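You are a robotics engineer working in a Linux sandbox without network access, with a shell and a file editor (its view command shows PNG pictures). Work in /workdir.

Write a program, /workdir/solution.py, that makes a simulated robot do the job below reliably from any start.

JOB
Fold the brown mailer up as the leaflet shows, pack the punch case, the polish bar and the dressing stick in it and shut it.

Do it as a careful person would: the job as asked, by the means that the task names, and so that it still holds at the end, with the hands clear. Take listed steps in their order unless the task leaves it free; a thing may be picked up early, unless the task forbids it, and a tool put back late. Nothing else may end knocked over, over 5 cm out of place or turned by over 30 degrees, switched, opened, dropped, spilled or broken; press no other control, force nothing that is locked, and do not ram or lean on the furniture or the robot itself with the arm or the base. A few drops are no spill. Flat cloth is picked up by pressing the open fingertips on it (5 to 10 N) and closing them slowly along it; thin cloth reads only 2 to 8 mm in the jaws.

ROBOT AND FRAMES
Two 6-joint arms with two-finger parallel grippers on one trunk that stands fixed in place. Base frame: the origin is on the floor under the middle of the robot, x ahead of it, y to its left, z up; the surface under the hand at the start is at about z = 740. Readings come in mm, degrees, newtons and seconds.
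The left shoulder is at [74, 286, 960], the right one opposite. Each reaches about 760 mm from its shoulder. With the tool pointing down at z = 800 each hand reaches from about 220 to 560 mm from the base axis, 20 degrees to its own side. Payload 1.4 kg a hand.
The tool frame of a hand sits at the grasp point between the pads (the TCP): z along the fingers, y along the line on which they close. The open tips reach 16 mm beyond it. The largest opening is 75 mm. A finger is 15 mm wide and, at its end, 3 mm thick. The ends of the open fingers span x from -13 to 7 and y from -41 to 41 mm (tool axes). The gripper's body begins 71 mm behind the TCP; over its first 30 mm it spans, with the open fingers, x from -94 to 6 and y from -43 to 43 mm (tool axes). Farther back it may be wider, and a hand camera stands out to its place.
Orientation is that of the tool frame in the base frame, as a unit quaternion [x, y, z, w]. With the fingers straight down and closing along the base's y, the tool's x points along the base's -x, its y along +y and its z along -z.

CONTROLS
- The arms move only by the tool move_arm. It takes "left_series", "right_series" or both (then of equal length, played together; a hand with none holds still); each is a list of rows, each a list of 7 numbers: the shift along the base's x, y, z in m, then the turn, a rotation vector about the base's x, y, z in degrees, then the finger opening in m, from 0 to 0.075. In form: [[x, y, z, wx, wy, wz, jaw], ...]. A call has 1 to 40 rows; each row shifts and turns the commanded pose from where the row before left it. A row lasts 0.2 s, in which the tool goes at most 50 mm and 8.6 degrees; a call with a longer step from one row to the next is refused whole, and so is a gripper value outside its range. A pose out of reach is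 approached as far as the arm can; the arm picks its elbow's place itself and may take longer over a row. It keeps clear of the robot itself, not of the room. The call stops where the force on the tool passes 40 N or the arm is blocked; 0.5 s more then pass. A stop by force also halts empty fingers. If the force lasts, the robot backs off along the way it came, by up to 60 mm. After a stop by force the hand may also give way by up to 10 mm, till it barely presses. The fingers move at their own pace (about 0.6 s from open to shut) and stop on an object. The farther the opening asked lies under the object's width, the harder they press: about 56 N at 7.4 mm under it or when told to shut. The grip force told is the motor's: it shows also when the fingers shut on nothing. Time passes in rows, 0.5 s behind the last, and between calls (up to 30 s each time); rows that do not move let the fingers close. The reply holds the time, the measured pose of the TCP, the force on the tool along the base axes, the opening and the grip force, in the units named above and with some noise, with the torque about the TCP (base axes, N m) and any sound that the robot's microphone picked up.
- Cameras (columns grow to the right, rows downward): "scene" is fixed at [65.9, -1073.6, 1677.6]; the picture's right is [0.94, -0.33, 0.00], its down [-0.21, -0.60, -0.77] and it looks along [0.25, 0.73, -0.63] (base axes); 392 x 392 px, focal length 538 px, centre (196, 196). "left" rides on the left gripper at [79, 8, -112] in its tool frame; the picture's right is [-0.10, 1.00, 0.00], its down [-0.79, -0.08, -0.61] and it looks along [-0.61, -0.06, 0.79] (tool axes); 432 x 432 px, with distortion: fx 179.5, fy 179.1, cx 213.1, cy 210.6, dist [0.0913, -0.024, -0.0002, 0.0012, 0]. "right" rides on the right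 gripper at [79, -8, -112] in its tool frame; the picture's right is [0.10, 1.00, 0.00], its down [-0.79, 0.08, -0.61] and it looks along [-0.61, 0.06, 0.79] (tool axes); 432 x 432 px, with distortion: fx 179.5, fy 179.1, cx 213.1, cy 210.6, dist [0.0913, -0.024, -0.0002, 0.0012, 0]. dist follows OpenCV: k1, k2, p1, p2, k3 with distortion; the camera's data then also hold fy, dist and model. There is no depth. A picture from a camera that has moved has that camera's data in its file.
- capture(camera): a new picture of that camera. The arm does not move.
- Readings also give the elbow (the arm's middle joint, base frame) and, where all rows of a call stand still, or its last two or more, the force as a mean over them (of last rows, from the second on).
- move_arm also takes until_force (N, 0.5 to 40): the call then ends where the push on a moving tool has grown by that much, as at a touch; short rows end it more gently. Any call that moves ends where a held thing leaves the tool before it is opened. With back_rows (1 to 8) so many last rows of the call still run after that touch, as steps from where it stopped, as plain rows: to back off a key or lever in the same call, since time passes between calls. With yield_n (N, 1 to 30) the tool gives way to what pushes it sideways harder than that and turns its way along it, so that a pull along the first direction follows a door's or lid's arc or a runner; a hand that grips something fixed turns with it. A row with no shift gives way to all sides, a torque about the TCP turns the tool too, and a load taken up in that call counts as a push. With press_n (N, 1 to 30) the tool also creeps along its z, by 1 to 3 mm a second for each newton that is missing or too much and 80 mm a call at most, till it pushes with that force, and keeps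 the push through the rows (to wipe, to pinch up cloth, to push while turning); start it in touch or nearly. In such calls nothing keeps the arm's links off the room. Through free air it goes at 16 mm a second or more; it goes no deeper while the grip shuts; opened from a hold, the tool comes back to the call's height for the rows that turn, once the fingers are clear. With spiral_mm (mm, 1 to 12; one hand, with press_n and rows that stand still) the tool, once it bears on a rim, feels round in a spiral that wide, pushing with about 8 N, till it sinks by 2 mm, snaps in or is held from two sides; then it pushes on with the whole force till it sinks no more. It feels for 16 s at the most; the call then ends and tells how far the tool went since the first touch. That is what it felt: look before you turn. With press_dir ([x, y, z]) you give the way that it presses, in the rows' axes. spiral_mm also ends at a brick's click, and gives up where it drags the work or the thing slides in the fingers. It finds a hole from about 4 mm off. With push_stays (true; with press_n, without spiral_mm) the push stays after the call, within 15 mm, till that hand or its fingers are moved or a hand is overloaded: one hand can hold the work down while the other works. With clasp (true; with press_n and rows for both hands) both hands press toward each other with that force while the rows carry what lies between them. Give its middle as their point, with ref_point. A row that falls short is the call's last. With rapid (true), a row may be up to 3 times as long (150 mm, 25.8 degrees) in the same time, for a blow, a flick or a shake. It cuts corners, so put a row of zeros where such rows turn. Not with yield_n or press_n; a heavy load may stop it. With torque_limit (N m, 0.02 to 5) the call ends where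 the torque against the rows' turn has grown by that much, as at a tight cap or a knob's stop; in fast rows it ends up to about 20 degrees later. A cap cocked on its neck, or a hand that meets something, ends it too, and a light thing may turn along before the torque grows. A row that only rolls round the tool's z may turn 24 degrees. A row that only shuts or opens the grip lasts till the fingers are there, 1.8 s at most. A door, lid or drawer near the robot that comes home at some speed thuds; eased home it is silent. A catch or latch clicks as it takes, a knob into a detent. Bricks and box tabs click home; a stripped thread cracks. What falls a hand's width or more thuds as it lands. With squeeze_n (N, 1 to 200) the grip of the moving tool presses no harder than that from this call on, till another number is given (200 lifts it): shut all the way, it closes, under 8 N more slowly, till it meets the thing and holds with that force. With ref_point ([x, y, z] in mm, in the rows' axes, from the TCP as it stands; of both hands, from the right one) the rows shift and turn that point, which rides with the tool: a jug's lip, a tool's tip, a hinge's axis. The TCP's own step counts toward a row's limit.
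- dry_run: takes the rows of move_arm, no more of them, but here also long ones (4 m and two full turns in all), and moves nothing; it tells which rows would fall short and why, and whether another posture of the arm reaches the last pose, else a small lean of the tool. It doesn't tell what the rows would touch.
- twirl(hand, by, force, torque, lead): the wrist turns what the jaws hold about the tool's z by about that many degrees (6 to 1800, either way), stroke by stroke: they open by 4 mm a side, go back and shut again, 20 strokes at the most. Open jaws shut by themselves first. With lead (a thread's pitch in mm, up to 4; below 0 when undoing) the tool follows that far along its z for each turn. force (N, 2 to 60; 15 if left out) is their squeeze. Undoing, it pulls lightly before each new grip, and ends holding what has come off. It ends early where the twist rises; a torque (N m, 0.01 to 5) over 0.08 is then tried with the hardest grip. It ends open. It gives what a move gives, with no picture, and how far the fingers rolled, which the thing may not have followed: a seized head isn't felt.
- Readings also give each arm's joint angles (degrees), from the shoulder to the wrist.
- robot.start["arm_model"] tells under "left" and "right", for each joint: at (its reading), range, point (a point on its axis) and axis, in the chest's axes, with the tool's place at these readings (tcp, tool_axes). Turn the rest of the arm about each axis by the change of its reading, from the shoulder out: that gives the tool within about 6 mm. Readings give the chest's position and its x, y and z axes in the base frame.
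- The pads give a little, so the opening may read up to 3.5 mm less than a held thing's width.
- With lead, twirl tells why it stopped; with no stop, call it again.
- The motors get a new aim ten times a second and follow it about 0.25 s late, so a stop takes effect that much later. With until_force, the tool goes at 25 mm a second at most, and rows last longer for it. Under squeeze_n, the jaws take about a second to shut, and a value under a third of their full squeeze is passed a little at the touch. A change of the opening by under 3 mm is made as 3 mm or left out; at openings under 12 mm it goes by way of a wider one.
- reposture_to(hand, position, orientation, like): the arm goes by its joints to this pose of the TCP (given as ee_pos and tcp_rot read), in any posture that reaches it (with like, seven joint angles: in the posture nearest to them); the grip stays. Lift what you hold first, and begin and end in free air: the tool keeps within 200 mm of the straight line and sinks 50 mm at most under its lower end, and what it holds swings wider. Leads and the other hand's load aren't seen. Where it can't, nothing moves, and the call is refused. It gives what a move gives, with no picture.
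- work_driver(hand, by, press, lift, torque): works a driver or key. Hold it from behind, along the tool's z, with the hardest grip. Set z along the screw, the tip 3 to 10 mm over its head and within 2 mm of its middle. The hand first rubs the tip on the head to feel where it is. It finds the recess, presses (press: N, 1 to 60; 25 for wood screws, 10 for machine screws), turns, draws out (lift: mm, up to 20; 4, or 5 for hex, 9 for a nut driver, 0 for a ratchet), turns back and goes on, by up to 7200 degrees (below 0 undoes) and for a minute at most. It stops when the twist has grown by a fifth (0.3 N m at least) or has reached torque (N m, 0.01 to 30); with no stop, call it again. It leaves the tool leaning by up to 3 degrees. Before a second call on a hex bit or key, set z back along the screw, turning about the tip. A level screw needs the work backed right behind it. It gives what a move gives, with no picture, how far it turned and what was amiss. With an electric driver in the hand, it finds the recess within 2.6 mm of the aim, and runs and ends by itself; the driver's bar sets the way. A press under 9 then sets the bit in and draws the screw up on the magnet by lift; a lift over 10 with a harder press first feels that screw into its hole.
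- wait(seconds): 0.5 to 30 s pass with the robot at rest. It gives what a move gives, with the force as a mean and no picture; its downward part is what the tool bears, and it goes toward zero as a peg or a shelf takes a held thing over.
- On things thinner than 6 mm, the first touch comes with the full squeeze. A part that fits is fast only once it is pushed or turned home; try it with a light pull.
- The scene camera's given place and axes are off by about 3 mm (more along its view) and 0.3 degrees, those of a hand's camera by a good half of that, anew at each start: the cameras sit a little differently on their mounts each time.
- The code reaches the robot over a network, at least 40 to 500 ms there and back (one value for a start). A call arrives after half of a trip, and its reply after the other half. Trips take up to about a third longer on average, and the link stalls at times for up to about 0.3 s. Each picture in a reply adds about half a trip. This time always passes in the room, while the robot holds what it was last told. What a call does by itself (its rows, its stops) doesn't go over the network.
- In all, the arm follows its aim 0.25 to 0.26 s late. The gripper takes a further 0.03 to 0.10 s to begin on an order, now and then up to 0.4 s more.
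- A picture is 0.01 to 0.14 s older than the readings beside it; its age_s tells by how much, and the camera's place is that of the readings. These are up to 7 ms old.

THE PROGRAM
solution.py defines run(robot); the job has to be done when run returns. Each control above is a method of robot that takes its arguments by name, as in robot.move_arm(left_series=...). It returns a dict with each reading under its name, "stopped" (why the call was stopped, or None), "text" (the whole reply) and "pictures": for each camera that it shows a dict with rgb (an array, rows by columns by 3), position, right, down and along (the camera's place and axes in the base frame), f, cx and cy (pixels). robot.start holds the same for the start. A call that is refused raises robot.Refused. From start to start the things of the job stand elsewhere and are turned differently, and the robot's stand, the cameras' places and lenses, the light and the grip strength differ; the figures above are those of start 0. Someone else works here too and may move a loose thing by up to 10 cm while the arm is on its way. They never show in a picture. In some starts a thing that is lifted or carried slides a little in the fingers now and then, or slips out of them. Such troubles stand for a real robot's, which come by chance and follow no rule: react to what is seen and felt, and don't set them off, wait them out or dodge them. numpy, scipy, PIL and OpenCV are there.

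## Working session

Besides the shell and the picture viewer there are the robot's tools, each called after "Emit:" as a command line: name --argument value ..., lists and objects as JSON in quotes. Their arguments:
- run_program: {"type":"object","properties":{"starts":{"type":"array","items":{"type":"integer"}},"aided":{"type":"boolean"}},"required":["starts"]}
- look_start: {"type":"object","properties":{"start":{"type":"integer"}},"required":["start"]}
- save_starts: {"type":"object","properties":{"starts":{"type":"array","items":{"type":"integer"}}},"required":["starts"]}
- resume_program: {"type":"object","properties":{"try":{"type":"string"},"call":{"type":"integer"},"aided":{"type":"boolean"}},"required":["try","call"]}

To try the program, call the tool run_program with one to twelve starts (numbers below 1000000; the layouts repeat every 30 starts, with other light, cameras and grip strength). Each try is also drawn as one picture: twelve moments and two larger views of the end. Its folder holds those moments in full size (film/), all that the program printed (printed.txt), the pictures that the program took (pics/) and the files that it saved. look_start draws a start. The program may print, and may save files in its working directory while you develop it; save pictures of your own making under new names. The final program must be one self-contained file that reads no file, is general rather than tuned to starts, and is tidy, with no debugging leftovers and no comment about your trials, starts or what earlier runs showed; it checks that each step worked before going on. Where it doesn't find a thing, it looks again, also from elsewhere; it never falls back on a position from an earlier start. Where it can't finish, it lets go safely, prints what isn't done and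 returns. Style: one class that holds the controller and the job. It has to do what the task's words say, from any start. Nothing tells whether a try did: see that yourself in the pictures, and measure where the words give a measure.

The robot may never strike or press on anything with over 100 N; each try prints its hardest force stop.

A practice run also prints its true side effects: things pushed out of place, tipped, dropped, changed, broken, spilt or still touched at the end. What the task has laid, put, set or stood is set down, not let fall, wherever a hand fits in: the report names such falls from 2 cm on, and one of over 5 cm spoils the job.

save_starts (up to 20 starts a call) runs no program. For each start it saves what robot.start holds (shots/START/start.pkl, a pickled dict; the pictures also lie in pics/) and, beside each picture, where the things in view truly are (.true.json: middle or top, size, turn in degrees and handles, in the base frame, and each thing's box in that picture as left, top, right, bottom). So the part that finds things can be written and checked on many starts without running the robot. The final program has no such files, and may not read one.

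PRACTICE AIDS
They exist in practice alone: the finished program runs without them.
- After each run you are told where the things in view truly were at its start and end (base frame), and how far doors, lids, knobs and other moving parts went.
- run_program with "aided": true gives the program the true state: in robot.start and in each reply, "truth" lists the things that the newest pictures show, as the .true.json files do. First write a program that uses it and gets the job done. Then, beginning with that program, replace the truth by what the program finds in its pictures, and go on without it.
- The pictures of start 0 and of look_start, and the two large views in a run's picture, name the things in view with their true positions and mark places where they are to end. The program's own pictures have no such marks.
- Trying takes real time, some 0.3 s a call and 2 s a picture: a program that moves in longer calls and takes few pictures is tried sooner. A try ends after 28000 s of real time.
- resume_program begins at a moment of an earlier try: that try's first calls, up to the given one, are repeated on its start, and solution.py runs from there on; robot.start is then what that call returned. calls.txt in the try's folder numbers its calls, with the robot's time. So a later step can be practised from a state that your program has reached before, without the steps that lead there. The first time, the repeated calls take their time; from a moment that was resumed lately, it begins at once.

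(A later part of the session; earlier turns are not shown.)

Emit:
run_program --starts '[58,59,60,61,62,63,64,65]' --aided true

```text
start 58: the program ran to its end; ended at 1128 s after 569 calls; force stops 0; side effects: none; picture: runs/119_start58/film.png
truly, at the start (base frame, mm): brown mailer middle [327.0, -48.0, 741.0], turned -98.0 degrees; punch case middle [501.0, 198.0, 748.0], turned -141.0 degrees; brown mailer inside top [331.0, -49.0, 743.0], turned -98.0 degrees; polish bar middle [474.0, -317.0, 748.0], turned 92.0 degrees; dressing stick middle [374.0, -473.0, 748.0], turned -26.0 degrees; brown mailer right inner wall middle [299.0, -260.0, 741.0], turned to 0.0 degrees (shut 90.0, open 0.0); brown mailer right wall top middle [304.0, -221.0, 741.0], turned to 0.0 degrees (shut 90.0, open 0.0); brown mailer front wall middle [233.0, -36.0, 741.0], turned to -0.0 degrees (shut 90.0, open 0.0); brown mailer left front ear middle [250.0, 85.0, 741.0], turned to -0.0 degrees (shut 90.0, open 0.0); brown mailer right outer wall middle [310.0, -182.0, 741.0], turned to -0.0 degrees (shut 90.0, open 0.0); brown mailer left outer wall middle [345.0, 86.0, 741.0], turned to -0.0 degrees (shut 90.0, open 0.0); brown mailer right back ear middle [405.0, -181.0, 741.0], turned to 0.0 degrees (shut 90.0, open 0.0); brown mailer right front ear middle [218.0, -156.0, 741.0], turned to -0.0 degrees (shut 90.0, open 0.0); brown mailer left wall top middle [350.0, 125.0, 741.0], turned to 0.0 degrees (shut 90.0, open 0.0); brown mailer left inner wall middle [355.0, 164.0, 741.0], turned to 0.0 degrees (shut 90.0, open 0.0); brown mailer back wall middle [422.0, -61.0, 741.0], turned to -0.0 degrees (shut 90.0, open 0.0)
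truly, at the end (base frame, mm): brown mailer right wall top middle [403.0, -97.0, 815.0], turned to 89.5 degrees (shut 90.0, open 0.0); brown mailer left wall top middle [388.0, 93.0, 815.0], turned to 90.1 degrees (shut 90.0, open 0.0); brown mailer right outer wall middle [404.0, -100.0, 778.0], turned to 89.6 degrees (shut 90.0, open 0.0); brown mailer right lid wing middle [404.0, -89.0, 785.0], turned to 89.8 degrees (shut 90.0, open 0.0); brown mailer left outer wall middle [388.0, 96.0, 778.0], turned to 89.6 degrees (shut 90.0, open 0.0); brown mailer left lid wing middle [390.0, 85.0, 785.0], turned to 89.7 degrees (shut 90.0, open 0.0); brown mailer right inner wall middle [403.0, -93.0, 779.0], turned to 90.0 degrees (shut 90.0, open 0.0); brown mailer left inner wall middle [389.0, 89.0, 779.0], turned to 89.3 degrees (shut 90.0, open 0.0); brown mailer lid middle [396.0, -2.0, 812.0], turned to 91.3 degrees (shut 90.0, open 0.0); brown mailer front wall middle [337.0, -7.0, 778.0], turned to 89.3 degrees (shut 90.0, open 0.0); brown mailer tuck flap middle [340.0, -7.0, 777.0], turned to 88.4 degrees (shut 90.0, open 0.0); brown mailer back wall middle [454.0, 3.0, 778.0], turned to 91.0 degrees (shut 90.0, open 0.0); leaflet middle [777.0, -57.0, 873.0], turned -89.0 degrees
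truly, parts that move: brown mailer right inner wall turns from 90 (shut) to 0 (open) degrees: 0 at the start, 0 to 111.3 on the way, 90 at the end; brown mailer right wall top turns from 90 (shut) to 0 (open) degrees: 0 at the start, -1.4 to 91.1 on the way, 89.5 at the end; brown mailer front wall turns from 90 (shut) to 0 (open) degrees: -0 at the start, -0 to 147 on the way, 89.3 at the end; brown mailer left front ear turns from 90 (shut) to 0 (open) degrees: -0 at the start, -21 to 166.2 on the way, 89.5 at the end; brown mailer right outer wall turns from 90 (shut) to 0 (open) degrees: -0 at the start, -0.1 to 90.2 on the way, 89.6 at the end; brown mailer left outer wall turns from 90 (shut) to 0 (open) degrees: -0 at the start, -0.1 to 89.8 on the way, 89.6 at the end; brown mailer right back ear turns from 90 (shut) to 0 (open) degrees: 0 at the start, -26.1 to 170.1 on the way, 89.5 at the end; brown mailer right front ear turns from 90 (shut) to 0 (open) degrees: -0 at the start, -21 to 168.9 on the way, 89.5 at the end

start 59: the program ran to its end; ended at 1135 s after 573 calls; force stops 0; side effects: none; picture: runs/119_start59/film.png
truly, at the start (base frame, mm): brown mailer middle [402.0, 20.0, 741.0], turned -101.0 degrees; punch case middle [317.0, 350.0, 748.0], turned -123.0 degrees; brown mailer inside top [405.0, 19.0, 743.0], turned -101.0 degrees; polish bar middle [510.0, -376.0, 748.0], turned -18.0 degrees; dressing stick middle [513.0, -214.0, 748.0], turned -108.0 degrees; brown mailer right front ear middle [286.0, -81.0, 741.0], turned to -0.0 degrees (shut 90.0, open 0.0); brown mailer left front ear middle [332.0, 157.0, 741.0], turned to -0.0 degrees (shut 90.0, open 0.0); brown mailer right wall top middle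 [368.0, -152.0, 741.0], turned to 0.0 degrees (shut 90.0, open 0.0); brown mailer front wall middle [308.0, 38.0, 741.0], turned to -0.0 degrees (shut 90.0, open 0.0); brown mailer right inner wall middle [360.0, -190.0, 741.0], turned to 0.0 degrees (shut 90.0, open 0.0); brown mailer right outer wall middle [376.0, -112.0, 741.0], turned to -0.0 degrees (shut 90.0, open 0.0); brown mailer left outer wall middle [427.0, 153.0, 741.0], turned to -0.0 degrees (shut 90.0, open 0.0); brown mailer left wall top middle [435.0, 192.0, 741.0], turned to 0.0 degrees (shut 90.0, open 0.0); brown mailer right back ear middle [471.0, -117.0, 741.0], turned to 0.0 degrees (shut 90.0, open 0.0); brown mailer left inner wall middle [443.0, 230.0, 741.0], turned to 0.0 degrees (shut 90.0, open 0.0); brown mailer left back ear middle [517.0, 121.0, 741.0], turned to 0.0 degrees (shut 90.0, open 0.0)
truly, at the end (base frame, mm): brown mailer left wall top middle [379.0, 96.0, 815.0], turned to 89.4 degrees (shut 90.0, open 0.0); brown mailer right wall top middle [369.0, -94.0, 815.0], turned to 89.0 degrees (shut 90.0, open 0.0); brown mailer left outer wall middle [379.0, 100.0, 778.0], turned to 89.6 degrees (shut 90.0, open 0.0); brown mailer left lid wing middle [380.0, 89.0, 785.0], turned to 88.8 degrees (shut 90.0, open 0.0); brown mailer left inner wall middle [379.0, 93.0, 779.0], turned to 90.4 degrees (shut 90.0, open 0.0); brown mailer right outer wall middle [369.0, -97.0, 778.0], turned to 89.6 degrees (shut 90.0, open 0.0); brown mailer right lid wing middle [371.0, -85.0, 785.0], turned to 92.1 degrees (shut 90.0, open 0.0); brown mailer right inner wall middle [370.0, -90.0, 779.0], turned to 90.4 degrees (shut 90.0, open 0.0); brown mailer lid middle [374.0, 1.0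, 812.0], turned to 91.3 degrees (shut 90.0, open 0.0); brown mailer front wall middle [315.0, 4.0, 778.0], turned to 89.3 degrees (shut 90.0, open 0.0); brown mailer tuck flap middle [318.0, 4.0, 777.0], turned to 88.4 degrees (shut 90.0, open 0.0); brown mailer back wall middle [432.0, -2.0, 778.0], turned to 91.0 degrees (shut 90.0, open 0.0); scrap tray middle [445.0, -520.0, 755.0], turned -88.0 degrees
truly, parts that move: brown mailer right front ear turns from 90 (shut) to 0 (open) degrees: -0 at the start, -23.3 to 165.8 on the way, 89.5 at the end; brown mailer left front ear turns from 90 (shut) to 0 (open) degrees: -0 at the start, -23.3 to 164.2 on the way, 89.5 at the end; brown mailer right wall top turns from 90 (shut) to 0 (open) degrees: 0 at the start, -1.4 to 90.7 on the way, 89 at the end; brown mailer front wall turns from 90 (shut) to 0 (open) degrees: -0 at the start, -0 to 148 on the way, 89.3 at the end; brown mailer right inner wall turns from 90 (shut) to 0 (open) degrees: 0 at the start, 0 to 102.1 on the way, 90.4 at the end; brown mailer right outer wall turns from 90 (shut) to 0 (open) degrees: -0 at the start, -0.2 to 90.3 on the way, 89.6 at the end; brown mailer left outer wall turns from 90 (shut) to 0 (open) degrees: -0 at the start, -0.1 to 89.9 on the way, 89.6 at the end; brown mailer left wall top turns from 90 (shut) to 0 (open) degrees: 0 at the start, -0.9 to 90.4 on the way, 89.4 at the end

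start 60: the program ran to its end; ended at 1544 s after 855 calls; force stops 1, the hardest at 40 N; side effects: none; picture: runs/119_start60/film.png
truly, at the start (base frame, mm): brown mailer middle [332.0, -8.0, 741.0], turned -69.0 degrees; punch case middle [407.0, 297.0, 748.0], turned 33.0 degrees; brown mailer inside top [336.0, -7.0, 743.0], turned -69.0 degrees; polish bar middle [504.0, -263.0, 748.0], turned 91.0 degrees; dressing stick middle [567.0, -447.0, 748.0], turned 46.0 degrees; brown mailer left front ear middle [201.0, 72.0, 741.0], turned to -0.0 degrees (shut 90.0, open 0.0); brown mailer front wall middle [243.0, -42.0, 741.0], turned to -0.0 degrees (shut 90.0, open 0.0); brown mailer left outer wall middle [284.0, 118.0, 741.0], turned to -0.0 degrees (shut 90.0, open 0.0); brown mailer right inner wall middle [408.0, -208.0, 741.0], turned to 0.0 degrees (shut 90.0, open 0.0); brown mailer right wall top middle [394.0, -171.0, 741.0], turned to 0.0 degrees (shut 90.0, open 0.0); brown mailer left wall top middle [269.0, 155.0, 741.0], turned to 0.0 degrees (shut 90.0, open 0.0); brown mailer right front ear middle [287.0, -155.0, 741.0], turned to -0.0 degrees (shut 90.0, open 0.0); brown mailer right outer wall middle [380.0, -134.0, 741.0], turned to -0.0 degrees (shut 90.0, open 0.0); brown mailer left back ear middle [376.0, 139.0, 741.0], turned to 0.0 degrees (shut 90.0, open 0.0); brown mailer back wall middle [421.0, 26.0, 741.0], turned to -0.0 degrees (shut 90.0, open 0.0); brown mailer left inner wall middle [255.0, 192.0, 741.0], turned to 0.0 degrees (shut 90.0, open 0.0)
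truly, at the end (base frame, mm): brown mailer middle [393.0, 2.0, 741.0], turned -89.0 degrees; punch case middle [414.0, 306.0, 748.0], turned 31.0 degrees; brown mailer inside top [397.0, 2.0, 743.0], turned -89.0 degrees; polish bar middle [525.0, -334.0, 748.0], turned 93.0 degrees; dressing stick middle [508.0, -484.0, 748.0], turned 48.0 degrees; brown mailer right lid wing middle [465.0, -102.0, 873.0], turned to 48.8 degrees (shut 90.0, open 0.0); brown mailer right wall top middle [395.0, -142.0, 801.0], turned to 42.0 degrees (shut 90.0, open 0.0); brown mailer right inner wall middle [394.0, -108.0, 816.0], turned to 68.8 degrees (shut 90.0, open 0.0); brown mailer left lid wing middle [482.0, 118.0, 868.0], turned to -1.0 degrees (shut 90.0, open 0.0); brown mailer right outer wall middle [394.0, -120.0, 770.0], turned to 50.6 degrees (shut 90.0, open 0.0); brown mailer right front ear middle [358.0, -95.0, 779.0], turned to 86.2 degrees (shut 90.0, open 0.0); brown mailer left front ear middle [355.0, 98.0, 779.0], turned to 86.6 degrees (shut 90.0, open 0.0); brown mailer left inner wall middle [390.0, 215.0, 751.0], turned to 15.0 degrees (shut 90.0, open 0.0); brown mailer left back ear middle [433.0, 101.0, 782.0], turned to 83.2 degrees (shut 90.0, open 0.0); brown mailer right back ear middle [436.0, -93.0, 782.0], turned to 88.8 degrees (shut 90.0, open 0.0); brown mailer left wall top middle [390.0, 177.0, 742.0], turned to -0.5 degrees (shut 90.0, open 0.0)
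truly, parts that move: brown mailer left front ear turns from 90 (shut) to 0 (open) degrees: -0 at the start, -20.8 to 165.3 on the way, 86.6 at the end; brown mailer front wall turns from 90 (shut) to 0 (open) degrees: -0 at the start, -0 to 146.9 on the way, 84.6 at the end; brown mailer left outer wall turns from 90 (shut) to 0 (open) degrees: -0 at the start, -0.1 to 1.6 on the way, 0 at the end; brown mailer right inner wall turns from 90 (shut) to 0 (open) degrees: 0 at the start, 0 to 119.1 on the way, 68.8 at the end; brown mailer right wall top turns from 90 (shut) to 0 (open) degrees: 0 at the start, -1.1 to 79.4 on the way, 42 at the end; brown mailer left wall top turns from 90 (shut) to 0 (open) degrees: 0 at the start, -1.1 to 0.5 on the way, -0.5 at the end; brown mailer right front ear turns from 90 (shut) to 0 (open) degrees: -0 at the start, -20.8 to 164.6 on the way, 86.2 at the end; brown mailer right outer wall turns from 90 (shut) to 0 (open) degrees: -0 at the start, -0.1 to 90.5 on the way, 50.6 at the end
Trouble as I crease the left wall: the arm was stopped: stopped in row 8 (left hand): the force on the tool passed its limit at 40 N (the readings are from after the stop); the commanded pose is now the measured one

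start 61: the program ran to its end; ended at 1224 s after 679 calls; force stops 0; side effects: none; picture: runs/119_start61/film.png
truly, at the start (base frame, mm): brown mailer middle [345.0, 160.0, 741.0], turned -101.0 degrees; punch case middle [586.0, 430.0, 748.0], turned 37.0 degrees; brown mailer inside top [349.0, 159.0, 743.0], turned -101.0 degrees; polish bar middle [291.0, -225.0, 748.0], turned 131.0 degrees; dressing stick middle [384.0, -233.0, 748.0], turned 87.0 degrees; brown mailer right inner wall middle [303.0, -50.0, 741.0], turned to 0.0 degrees (shut 90.0, open 0.0); brown mailer right wall top middle [311.0, -12.0, 741.0], turned to 0.0 degrees (shut 90.0, open 0.0); brown mailer front wall middle [252.0, 179.0, 741.0], turned to -0.0 degrees (shut 90.0, open 0.0); brown mailer right outer wall middle [318.0, 28.0, 741.0], turned to -0.0 degrees (shut 90.0, open 0.0); brown mailer right front ear middle [229.0, 60.0, 741.0], turned to -0.0 degrees (shut 90.0, open 0.0); brown mailer left front ear middle [277.0, 298.0, 741.0], turned to -0.0 degrees (shut 90.0, open 0.0); brown mailer left outer wall middle [372.0, 292.0, 741.0], turned to -0.0 degrees (shut 90.0, open 0.0); brown mailer back wall middle [439.0, 141.0, 741.0], turned to -0.0 degrees (shut 90.0, open 0.0); brown mailer right back ear middle [413.0, 22.0, 741.0], turned to 0.0 degrees (shut 90.0, open 0.0); brown mailer left wall top middle [380.0, 331.0, 741.0], turned to 0.0 degrees (shut 90.0, open 0.0); brown mailer left back ear middle [462.0, 260.0, 741.0], turned to 0.0 degrees (shut 90.0, open 0.0)
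truly, at the end (base frame, mm): brown mailer left wall top middle [388.0, 94.0, 815.0], turned to 89.1 degrees (shut 90.0, open 0.0); brown mailer right wall top middle [387.0, -97.0, 815.0], turned to 89.4 degrees (shut 90.0, open 0.0); brown mailer left outer wall middle [388.0, 97.0, 778.0], turned to 89.6 degrees (shut 90.0, open 0.0); brown mailer left lid wing middle [390.0, 86.0, 785.0], turned to 89.2 degrees (shut 90.0, open 0.0); brown mailer left inner wall middle [388.0, 90.0, 779.0], turned to 90.3 degrees (shut 90.0, open 0.0); brown mailer right outer wall middle [387.0, -100.0, 778.0], turned to 89.6 degrees (shut 90.0, open 0.0); brown mailer right lid wing middle [388.0, -88.0, 785.0], turned to 90.6 degrees (shut 90.0, open 0.0); brown mailer right inner wall middle [387.0, -93.0, 779.0], turned to 90.0 degrees (shut 90.0, open 0.0); brown mailer lid middle [388.0, -1.0, 812.0], turned to 91.3 degrees (shut 90.0, open 0.0); brown mailer front wall middle [328.0, -1.0, 778.0], turned to 89.3 degrees (shut 90.0, open 0.0); brown mailer tuck flap middle [331.0, -1.0, 777.0], turned to 88.4 degrees (shut 90.0, open 0.0); brown mailer back wall middle [446.0, -2.0, 778.0], turned to 91.0 degrees (shut 90.0, open 0.0); scrap tray middle [395.0, -420.0, 755.0], turned -88.0 degrees; new grindstone middle [415.0, -610.0, 821.0], turned -90.0 degrees; steel flange middle [415.0, -610.0, 804.0], turned -90.0 degrees
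truly, parts that move: brown mailer right inner wall turns from 90 (shut) to 0 (open) degrees: 0 at the start, 0 to 110.6 on the way, 90 at the end; brown mailer right wall top turns from 90 (shut) to 0 (open) degrees: 0 at the start, -1.3 to 92.7 on the way, 89.4 at the end; brown mailer front wall turns from 90 (shut) to 0 (open) degrees: -0 at the start, -0 to 147.6 on the way, 89.3 at the end; brown mailer right outer wall turns from 90 (shut) to 0 (open) degrees: -0 at the start, -0.2 to 90.3 on the way, 89.6 at the end; brown mailer right front ear turns from 90 (shut) to 0 (open) degrees: -0 at the start, -22.6 to 166.1 on the way, 89.5 at the end; brown mailer left front ear turns from 90 (shut) to 0 (open) degrees: -0 at the start, -22.6 to 165.7 on the way, 89.5 at the end; brown mailer left outer wall turns from 90 (shut) to 0 (open) degrees: -0 at the start, -0.1 to 90.3 on the way, 89.6 at the end; brown mailer back wall turns from 90 (shut) to 0 (open) degrees: -0 at the start, -0.1 to 148.6 on the way, 91 at the end

start 62: the program ran to its end; ended at 1077 s after 583 calls; force stops 0; side effects: none; picture: runs/119_start62/film.png
truly, at the start (base frame, mm): brown mailer middle [352.0, -17.0, 741.0], turned -116.0 degrees; punch case middle [459.0, 291.0, 748.0], turned 7.0 degrees; brown mailer inside top [356.0, -19.0, 743.0], turned -116.0 degrees; polish bar middle [301.0, -379.0, 748.0], turned 70.0 degrees; dressing stick middle [567.0, -321.0, 748.0], turned -73.0 degrees; brown mailer right back ear middle [384.0, -167.0, 741.0], turned to 0.0 degrees (shut 90.0, open 0.0); brown mailer right wall top middle [276.0, -175.0, 741.0], turned to 0.0 degrees (shut 90.0, open 0.0); brown mailer right inner wall middle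 [259.0, -210.0, 741.0], turned to 0.0 degrees (shut 90.0, open 0.0); brown mailer right outer wall middle [293.0, -139.0, 741.0], turned to -0.0 degrees (shut 90.0, open 0.0); brown mailer right lid wing middle [473.0, -202.0, 741.0], turned to 0.0 degrees (shut 90.0, open 0.0); brown mailer right front ear middle [214.0, -86.0, 741.0], turned to -0.0 degrees (shut 90.0, open 0.0); brown mailer front wall middle [266.0, 24.0, 741.0], turned to -0.0 degrees (shut 90.0, open 0.0); brown mailer back wall middle [438.0, -58.0, 741.0], turned to -0.0 degrees (shut 90.0, open 0.0); brown mailer left front ear middle [320.0, 133.0, 741.0], turned to -0.0 degrees (shut 90.0, open 0.0); brown mailer lid middle [523.0, -99.0, 741.0], turned to -0.0 degrees (shut 90.0, open 0.0); brown mailer left outer wall middle [410.0, 105.0, 741.0], turned to -0.0 degrees (shut 90.0, open 0.0)
truly, at the end (base frame, mm): brown mailer right wall top middle [392.0, -92.0, 815.0], turned to 89.8 degrees (shut 90.0, open 0.0); brown mailer left wall top middle [380.0, 98.0, 815.0], turned to 89.5 degrees (shut 90.0, open 0.0); brown mailer right outer wall middle [392.0, -95.0, 778.0], turned to 89.6 degrees (shut 90.0, open 0.0); brown mailer right lid wing middle [393.0, -84.0, 785.0], turned to 89.8 degrees (shut 90.0, open 0.0); brown mailer left outer wall middle [380.0, 101.0, 778.0], turned to 89.6 degrees (shut 90.0, open 0.0); brown mailer right inner wall middle [391.0, -88.0, 779.0], turned to 89.6 degrees (shut 90.0, open 0.0); brown mailer left lid wing middle [382.0, 90.0, 785.0], turned to 89.2 degrees (shut 90.0, open 0.0); brown mailer left inner wall middle [380.0, 94.0, 779.0], turned to 89.9 degrees (shut 90.0, open 0.0); brown mailer lid middle [386.0, 3.0, 812.0], turned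 to 91.3 degrees (shut 90.0, open 0.0); brown mailer front wall middle [327.0, -1.0, 778.0], turned to 89.3 degrees (shut 90.0, open 0.0); brown mailer tuck flap middle [330.0, 0.0, 777.0], turned to 88.4 degrees (shut 90.0, open 0.0); brown mailer back wall middle [444.0, 7.0, 778.0], turned to 91.0 degrees (shut 90.0, open 0.0); scrap tray middle [395.0, -570.0, 755.0], turned -88.0 degrees; leaflet middle [791.0, -113.0, 873.0], turned -90.0 degrees
truly, parts that move: brown mailer right back ear turns from 90 (shut) to 0 (open) degrees: 0 at the start, -34.9 to 165.3 on the way, 89.5 at the end; brown mailer right wall top turns from 90 (shut) to 0 (open) degrees: 0 at the start, -1.3 to 91.3 on the way, 89.8 at the end; brown mailer right inner wall turns from 90 (shut) to 0 (open) degrees: 0 at the start, 0 to 110.5 on the way, 89.6 at the end; brown mailer right outer wall turns from 90 (shut) to 0 (open) degrees: -0 at the start, -0.1 to 90.3 on the way, 89.6 at the end; brown mailer right lid wing turns from 90 (shut) to 0 (open) degrees: 0 at the start, -0.8 to 169.6 on the way, 89.8 at the end; brown mailer right front ear turns from 90 (shut) to 0 (open) degrees: -0 at the start, -22.9 to 163.5 on the way, 89.5 at the end; brown mailer front wall turns from 90 (shut) to 0 (open) degrees: -0 at the start, -0 to 147.8 on the way, 89.3 at the end; brown mailer back wall turns from 90 (shut) to 0 (open) degrees: -0 at the start, -0.1 to 148.5 on the way, 91 at the end

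start 63: the program ran to its end; ended at 1129 s after 578 calls; force stops 0; side effects: none; picture: runs/119_start63/film.png
truly, at the start (base frame, mm): brown mailer middle [311.0, -48.0, 741.0], turned -69.0 degrees; punch case middle [560.0, 315.0, 748.0], turned 93.0 degrees; brown mailer inside top [314.0, -47.0, 743.0], turned -69.0 degrees; polish bar middle [402.0, -346.0, 748.0], turned -174.0 degrees; dressing stick middle [614.0, -324.0, 748.0], turned 147.0 degrees; brown mailer left outer wall middle [262.0, 78.0, 741.0], turned to -0.0 degrees (shut 90.0, open 0.0); brown mailer left wall top middle [248.0, 115.0, 741.0], turned to 0.0 degrees (shut 90.0, open 0.0); brown mailer left front ear middle [179.0, 32.0, 741.0], turned to -0.0 degrees (shut 90.0, open 0.0); brown mailer left back ear middle [355.0, 99.0, 741.0], turned to 0.0 degrees (shut 90.0, open 0.0); brown mailer right wall top middle [373.0, -211.0, 741.0], turned to 0.0 degrees (shut 90.0, open 0.0); brown mailer right outer wall middle [359.0, -174.0, 741.0], turned to -0.0 degrees (shut 90.0, open 0.0); brown mailer right inner wall middle [387.0, -248.0, 741.0], turned to 0.0 degrees (shut 90.0, open 0.0); brown mailer front wall middle [222.0, -82.0, 741.0], turned to -0.0 degrees (shut 90.0, open 0.0); brown mailer right front ear middle [266.0, -195.0, 741.0], turned to -0.0 degrees (shut 90.0, open 0.0); brown mailer left inner wall middle [234.0, 152.0, 741.0], turned to 0.0 degrees (shut 90.0, open 0.0); brown mailer back wall middle [400.0, -14.0, 741.0], turned to -0.0 degrees (shut 90.0, open 0.0)
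truly, at the end (base frame, mm): brown mailer right wall top middle [393.0, -104.0, 815.0], turned to 88.9 degrees (shut 90.0, open 0.0); brown mailer left wall top middle [388.0, 87.0, 815.0], turned to 89.5 degrees (shut 90.0, open 0.0); brown mailer right outer wall middle [393.0, -107.0, 778.0], turned to 89.6 degrees (shut 90.0, open 0.0); brown mailer right lid wing middle [395.0, -95.0, 785.0], turned to 90.1 degrees (shut 90.0, open 0.0); brown mailer right inner wall middle [393.0, -100.0, 779.0], turned to 90.6 degrees (shut 90.0, open 0.0); brown mailer left outer wall middle [388.0, 90.0, 778.0], turned to 89.6 degrees (shut 90.0, open 0.0); brown mailer left lid wing middle [390.0, 78.0, 785.0], turned to 90.3 degrees (shut 90.0, open 0.0); brown mailer left inner wall middle [388.0, 83.0, 779.0], turned to 89.9 degrees (shut 90.0, open 0.0); brown mailer lid middle [391.0, -9.0, 812.0], turned to 91.3 degrees (shut 90.0, open 0.0); brown mailer front wall middle [331.0, -10.0, 778.0], turned to 89.3 degrees (shut 90.0, open 0.0); brown mailer tuck flap middle [334.0, -10.0, 777.0], turned to 88.4 degrees (shut 90.0, open 0.0); brown mailer back wall middle [449.0, -7.0, 778.0], turned to 91.0 degrees (shut 90.0, open 0.0); scrap tray middle [395.0, -520.0, 755.0], turned -88.0 degrees
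truly, parts that move: brown mailer left outer wall turns from 90 (shut) to 0 (open) degrees: -0 at the start, -0.1 to 90.3 on the way, 89.6 at the end; brown mailer left wall top turns from 90 (shut) to 0 (open) degrees: 0 at the start, -1.3 to 90.5 on the way, 89.5 at the end; brown mailer left front ear turns from 90 (shut) to 0 (open) degrees: -0 at the start, -20.4 to 165.8 on the way, 89.5 at the end; brown mailer left back ear turns from 90 (shut) to 0 (open) degrees: 0 at the start, -36.1 to 166.2 on the way, 89.5 at the end; brown mailer right wall top turns from 90 (shut) to 0 (open) degrees: 0 at the start, -1.5 to 90.8 on the way, 88.9 at the end; brown mailer right outer wall turns from 90 (shut) to 0 (open) degrees: -0 at the start, -0.1 to 90.4 on the way, 89.6 at the end; brown mailer right inner wall turns from 90 (shut) to 0 (open) degrees: 0 at the start, 0 to 129.2 on the way, 90.6 at the end; brown mailer front wall turns from 90 (shut) to 0 (open) degrees: -0 at the start, -0 to 146.7 on the way, 89.3 at the end

start 64: the program ran to its end; ended at 1173 s after 647 calls; force stops 0; side effects: none; picture: runs/119_start64/film.png
truly, at the start (base frame, mm): brown mailer middle [308.0, -28.0, 741.0], turned -111.0 degrees; punch case middle [444.0, 386.0, 748.0], turned -177.0 degrees; brown mailer inside top [312.0, -29.0, 743.0], turned -111.0 degrees; polish bar middle [355.0, -327.0, 748.0], turned -23.0 degrees; dressing stick middle [588.0, -296.0, 748.0], turned -135.0 degrees; brown mailer left outer wall middle [356.0, 99.0, 741.0], turned to -0.0 degrees (shut 90.0, open 0.0); brown mailer left wall top middle [370.0, 136.0, 741.0], turned to 0.0 degrees (shut 90.0, open 0.0); brown mailer left front ear middle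 [263.0, 120.0, 741.0], turned to -0.0 degrees (shut 90.0, open 0.0); brown mailer right back ear middle [352.0, -175.0, 741.0], turned to 0.0 degrees (shut 90.0, open 0.0); brown mailer left inner wall middle [384.0, 172.0, 741.0], turned to 0.0 degrees (shut 90.0, open 0.0); brown mailer left back ear middle [439.0, 52.0, 741.0], turned to 0.0 degrees (shut 90.0, open 0.0); brown mailer right outer wall middle [260.0, -154.0, 741.0], turned to -0.0 degrees (shut 90.0, open 0.0); brown mailer front wall middle [219.0, 7.0, 741.0], turned to -0.0 degrees (shut 90.0, open 0.0); brown mailer right lid wing middle [444.0, -202.0, 741.0], turned to 0.0 degrees (shut 90.0, open 0.0); brown mailer right wall top middle [245.0, -191.0, 741.0], turned to 0.0 degrees (shut 90.0, open 0.0); brown mailer right inner wall middle [231.0, -227.0, 741.0], turned to 0.0 degrees (shut 90.0, open 0.0)
truly, at the end (base frame, mm): brown mailer left wall top middle [390.0, 103.0, 815.0], turned to 89.7 degrees (shut 90.0, open 0.0); brown mailer right wall top middle [388.0, -87.0, 815.0], turned to 89.2 degrees (shut 90.0, open 0.0); brown mailer left lid wing middle [392.0, 96.0, 785.0], turned to 89.2 degrees (shut 90.0, open 0.0); brown mailer left outer wall middle [391.0, 107.0, 778.0], turned to 89.6 degrees (shut 90.0, open 0.0); brown mailer left inner wall middle [390.0, 100.0, 779.0], turned to 89.7 degrees (shut 90.0, open 0.0); brown mailer right outer wall middle [388.0, -90.0, 778.0], turned to 89.6 degrees (shut 90.0, open 0.0); brown mailer right lid wing middle [389.0, -79.0, 785.0], turned to 90.0 degrees (shut 90.0, open 0.0); brown mailer right inner wall middle [388.0, -83.0, 779.0], turned to 90.2 degrees (shut 90.0, open 0.0); brown mailer lid middle [389.0, 8.0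, 812.0], turned to 91.3 degrees (shut 90.0, open 0.0); brown mailer front wall middle [330.0, 9.0, 778.0], turned to 89.3 degrees (shut 90.0, open 0.0); brown mailer tuck flap middle [333.0, 9.0, 777.0], turned to 88.4 degrees (shut 90.0, open 0.0); brown mailer back wall middle [447.0, 7.0, 778.0], turned to 91.0 degrees (shut 90.0, open 0.0); scrap tray middle [395.0, -470.0, 755.0], turned -88.0 degrees; leaflet middle [786.0, 50.0, 873.0], turned -90.0 degrees
truly, parts that move: brown mailer left outer wall turns from 90 (shut) to 0 (open) degrees: -0 at the start, -0.1 to 90.3 on the way, 89.6 at the end; brown mailer left wall top turns from 90 (shut) to 0 (open) degrees: 0 at the start, -0.6 to 91.3 on the way, 89.7 at the end; brown mailer left front ear turns from 90 (shut) to 0 (open) degrees: -0 at the start, -20.1 to 165 on the way, 89.5 at the end; brown mailer right back ear turns from 90 (shut) to 0 (open) degrees: 0 at the start, -35.5 to 171.9 on the way, 89.5 at the end; brown mailer left inner wall turns from 90 (shut) to 0 (open) degrees: 0 at the start, 0 to 110 on the way, 89.7 at the end; brown mailer left back ear turns from 90 (shut) to 0 (open) degrees: 0 at the start, -25.8 to 163.5 on the way, 89.5 at the end; brown mailer right outer wall turns from 90 (shut) to 0 (open) degrees: -0 at the start, -0.1 to 90.3 on the way, 89.6 at the end; brown mailer front wall turns from 90 (shut) to 0 (open) degrees: -0 at the start, -0 to 146.6 on the way, 89.3 at the end

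start 65: the program ran to its end; ended at 1037 s after 594 calls; force stops 0; side effects: dressing stick was let fall 2 cm into its place; picture: runs/119_start65/film.png
truly, at the start (base frame, mm): brown mailer middle [363.0, -21.0, 741.0], turned -98.0 degrees; punch case middle [575.0, 272.0, 748.0], turned -129.0 degrees; brown mailer inside top [367.0, -21.0, 743.0], turned -98.0 degrees; polish bar middle [536.0, -316.0, 748.0], turned 85.0 degrees; dressing stick middle [380.0, -357.0, 748.0], turned 177.0 degrees; brown mailer left front ear middle [287.0, 113.0, 741.0], turned to -0.0 degrees (shut 90.0, open 0.0); brown mailer left outer wall middle [382.0, 113.0, 741.0], turned to -0.0 degrees (shut 90.0, open 0.0); brown mailer front wall middle [269.0, -7.0, 741.0], turned to -0.0 degrees (shut 90.0, open 0.0); brown mailer right inner wall middle [333.0, -233.0, 741.0], turned to 0.0 degrees (shut 90.0, open 0.0); brown mailer left wall top middle [388.0, 152.0, 741.0], turned to 0.0 degrees (shut 90.0, open 0.0); brown mailer right wall top middle [338.0, -194.0, 741.0], turned to 0.0 degrees (shut 90.0, open 0.0); brown mailer right outer wall middle [344.0, -154.0, 741.0], turned to -0.0 degrees (shut 90.0, open 0.0); brown mailer left inner wall middle [394.0, 191.0, 741.0], turned to 0.0 degrees (shut 90.0, open 0.0); brown mailer left back ear middle [474.0, 86.0, 741.0], turned to 0.0 degrees (shut 90.0, open 0.0); brown mailer right front ear middle [253.0, -127.0, 741.0], turned to -0.0 degrees (shut 90.0, open 0.0); brown mailer right back ear middle [439.0, -154.0, 741.0], turned to 0.0 degrees (shut 90.0, open 0.0)
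truly, at the end (base frame, mm): brown mailer middle [392.0, 1.0, 741.0], turned -90.0 degrees; punch case middle [401.0, 0.0, 751.0], turned 88.0 degrees; brown mailer inside top [396.0, 1.0, 743.0], turned -90.0 degrees; polish bar middle [402.0, 3.0, 768.0], turned 88.0 degrees; dressing stick middle [372.0, -341.0, 752.0], turned -175.0 degrees; brown mailer left lid wing middle [453.0, 115.0, 872.0], turned to 0.2 degrees (shut 90.0, open 0.0); brown mailer right lid wing middle [458.0, -113.0, 872.0], turned to -13.0 degrees (shut 90.0, open 0.0); brown mailer left wall top middle [393.0, 96.0, 815.0], turned to 89.8 degrees (shut 90.0, open 0.0); brown mailer right wall top middle [392.0, -94.0, 815.0], turned to 89.9 degrees (shut 90.0, open 0.0); brown mailer left outer wall middle [393.0, 100.0, 778.0], turned to 89.6 degrees (shut 90.0, open 0.0); brown mailer right outer wall middle [392.0, -97.0, 778.0], turned to 89.6 degrees (shut 90.0, open 0.0); brown mailer left inner wall middle [393.0, 93.0, 779.0], turned to 89.7 degrees (shut 90.0, open 0.0); brown mailer right inner wall middle [392.0, -90.0, 779.0], turned to 89.5 degrees (shut 90.0, open 0.0); brown mailer tuck flap middle [453.0, 1.0, 962.0], turned to -0.0 degrees (shut 90.0, open 0.0); brown mailer lid middle [453.0, 1.0, 872.0], turned to 0.4 degrees (shut 90.0, open 0.0); brown mailer front wall middle [333.0, 2.0, 778.0], turned to 89.3 degrees (shut 90.0, open 0.0)
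truly, parts that move: brown mailer left front ear turns from 90 (shut) to 0 (open) degrees: -0 at the start, -21.7 to 165.5 on the way, 89.5 at the end; brown mailer left outer wall turns from 90 (shut) to 0 (open) degrees: -0 at the start, -0.1 to 90 on the way, 89.6 at the end; brown mailer front wall turns from 90 (shut) to 0 (open) degrees: -0 at the start, -0 to 147.3 on the way, 89.3 at the end; brown mailer right inner wall turns from 90 (shut) to 0 (open) degrees: 0 at the start, 0 to 109.9 on the way, 89.5 at the end; brown mailer left wall top turns from 90 (shut) to 0 (open) degrees: 0 at the start, -1.5 to 90.6 on the way, 89.8 at the end; brown mailer right wall top turns from 90 (shut) to 0 (open) degrees: 0 at the start, -1.2 to 90.9 on the way, 89.9 at the end; brown mailer right outer wall turns from 90 (shut) to 0 (open) degrees: -0 at the start, -0.3 to 90.3 on the way, 89.6 at the end; brown mailer left inner wall turns from 90 (shut) to 0 (open) degrees: 0 at the start, 0 to 100.3 on the way, 89.7 at the end
Trouble as I pack the dressing stick: the dressing stick is not to be seen
Trouble as I pack the dressing stick: the dressing stick is not to be seen
Trouble as I pack the dressing stick: the dressing stick is not to be seen
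Trouble as I pack the dressing stick: the dressing stick is not to be seen
```

```bash
cd /workdir && ./sm.sh 119 x | sed -E 's/\{[^}]*\}//g'
```

```text
119_start58 s:po@47 >CF@69 >CF@85 CF@101 RF@119 >RB@144 RB@160 >EL@185 EL@201 ER@226 CL@252 CR@270 SQ@288 WR@305 WL@342 SEAT@377 p:pu@398 p:po@426 p:dr@455 GL@482 GR@502 T@522 LID@547 None@569  
119_start59 s:dr@47 >CF@69 CF@85 RF@103 >RB@127 RB@143 >EL@168 EL@184 ER@209 SB@235 CL@252 CR@271 SQ@289 WR@306 WL@343 SEAT@378 p:pu@400 p:po@429 p:dr@458 GL@487 GR@507 T@529 LID@551 None@573  
119_start60 s:po@47 s:dr@71 s:dr@88 >CF@107 CF@123 RF@141 >RB@165 RB@181 RB@200 >EL@228 EL@244 ER@278 SB@305 CL@322 ?CL@343 CL@359 CR@377 SQ@395 WR@412 SQ@466 ?WR@483 >WR@499 WR@515 ?WR@563 WR@579 ?WR@627 >WR@643 WR@659 SQ@708 ?WR@725 >WR@741 WR@757 SQ@806 ?WR@823 >WR@839 WR@855  Trouble as I crease the left wall: the arm was stopped: stopped in row 8 (left hand): the force on the tool passed its limit at 40 N (the readings are from after the stop); the commanded pose is now the measured one
119_start61 s:pu@47 s:po@68 s:dr@90 s:dr@111 >CF@133 >CF@149 CF@165 RF@183 >RB@207 RB@223 >EL@248 EL@264 ER@291 SB@316 CL@333 CR@351 SQ@370 WR@387 WL@426 SEAT@460 p:pu@482 p:po@512 p:po@532 p:dr@558 GL@585 GR@608 T@632 LID@656 None@679  
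119_start62 s:dr@47 >CF@67 CF@83 RF@101 >RB@128 RB@144 >EL@172 EL@188 ER@215 CL@243 CR@262 SQ@280 WR@297 WL@343 SEAT@378 p:pu@401 p:po@428 p:dr@458 GL@489 GR@512 T@532 LID@559 None@583  
119_start63 s:pu@47 s:dr@67 >CF@85 CF@101 RF@119 >RB@143 RB@159 >EL@186 EL@202 ER@230 CL@255 CR@273 SQ@291 WR@308 WL@347 SEAT@382 p:pu@404 p:po@435 p:dr@465 GL@492 GR@513 T@533 LID@556 None@578  
119_start64 s:po@47 s:dr@72 >CF@92 CF@108 RF@127 >RB@156 RB@172 >EL@199 EL@215 ER@248 SB@277 CL@294 CR@312 SQ@333 WR@350 WL@386 SEAT@428 p:pu@449 p:po@477 p:po@497 p:dr@527 GL@557 GR@580 T@601 LID@625 None@647  
119_start65 s:pu@47 >CF@67 CF@83 RF@102 >RB@127 RB@143 >EL@172 EL@188 ER@215 CL@245 CR@263 SQ@281 WR@298 WL@335 SEAT@370 p:pu@391 p:po@419 p:dr@446 p:dr@466 p:dr@498 p:dr@530 p:dr@562 p:dr@594  Trouble as I pack the dressing stick: the dressing stick is not to be seen | Trouble as I pack the dressing stick: the dressing stick is not to be seen | Trouble as I pack the dressing stick: the dressing stick is not to be seen | Trouble as I pack the dressing stick: the dressing stick is not to be seen
```

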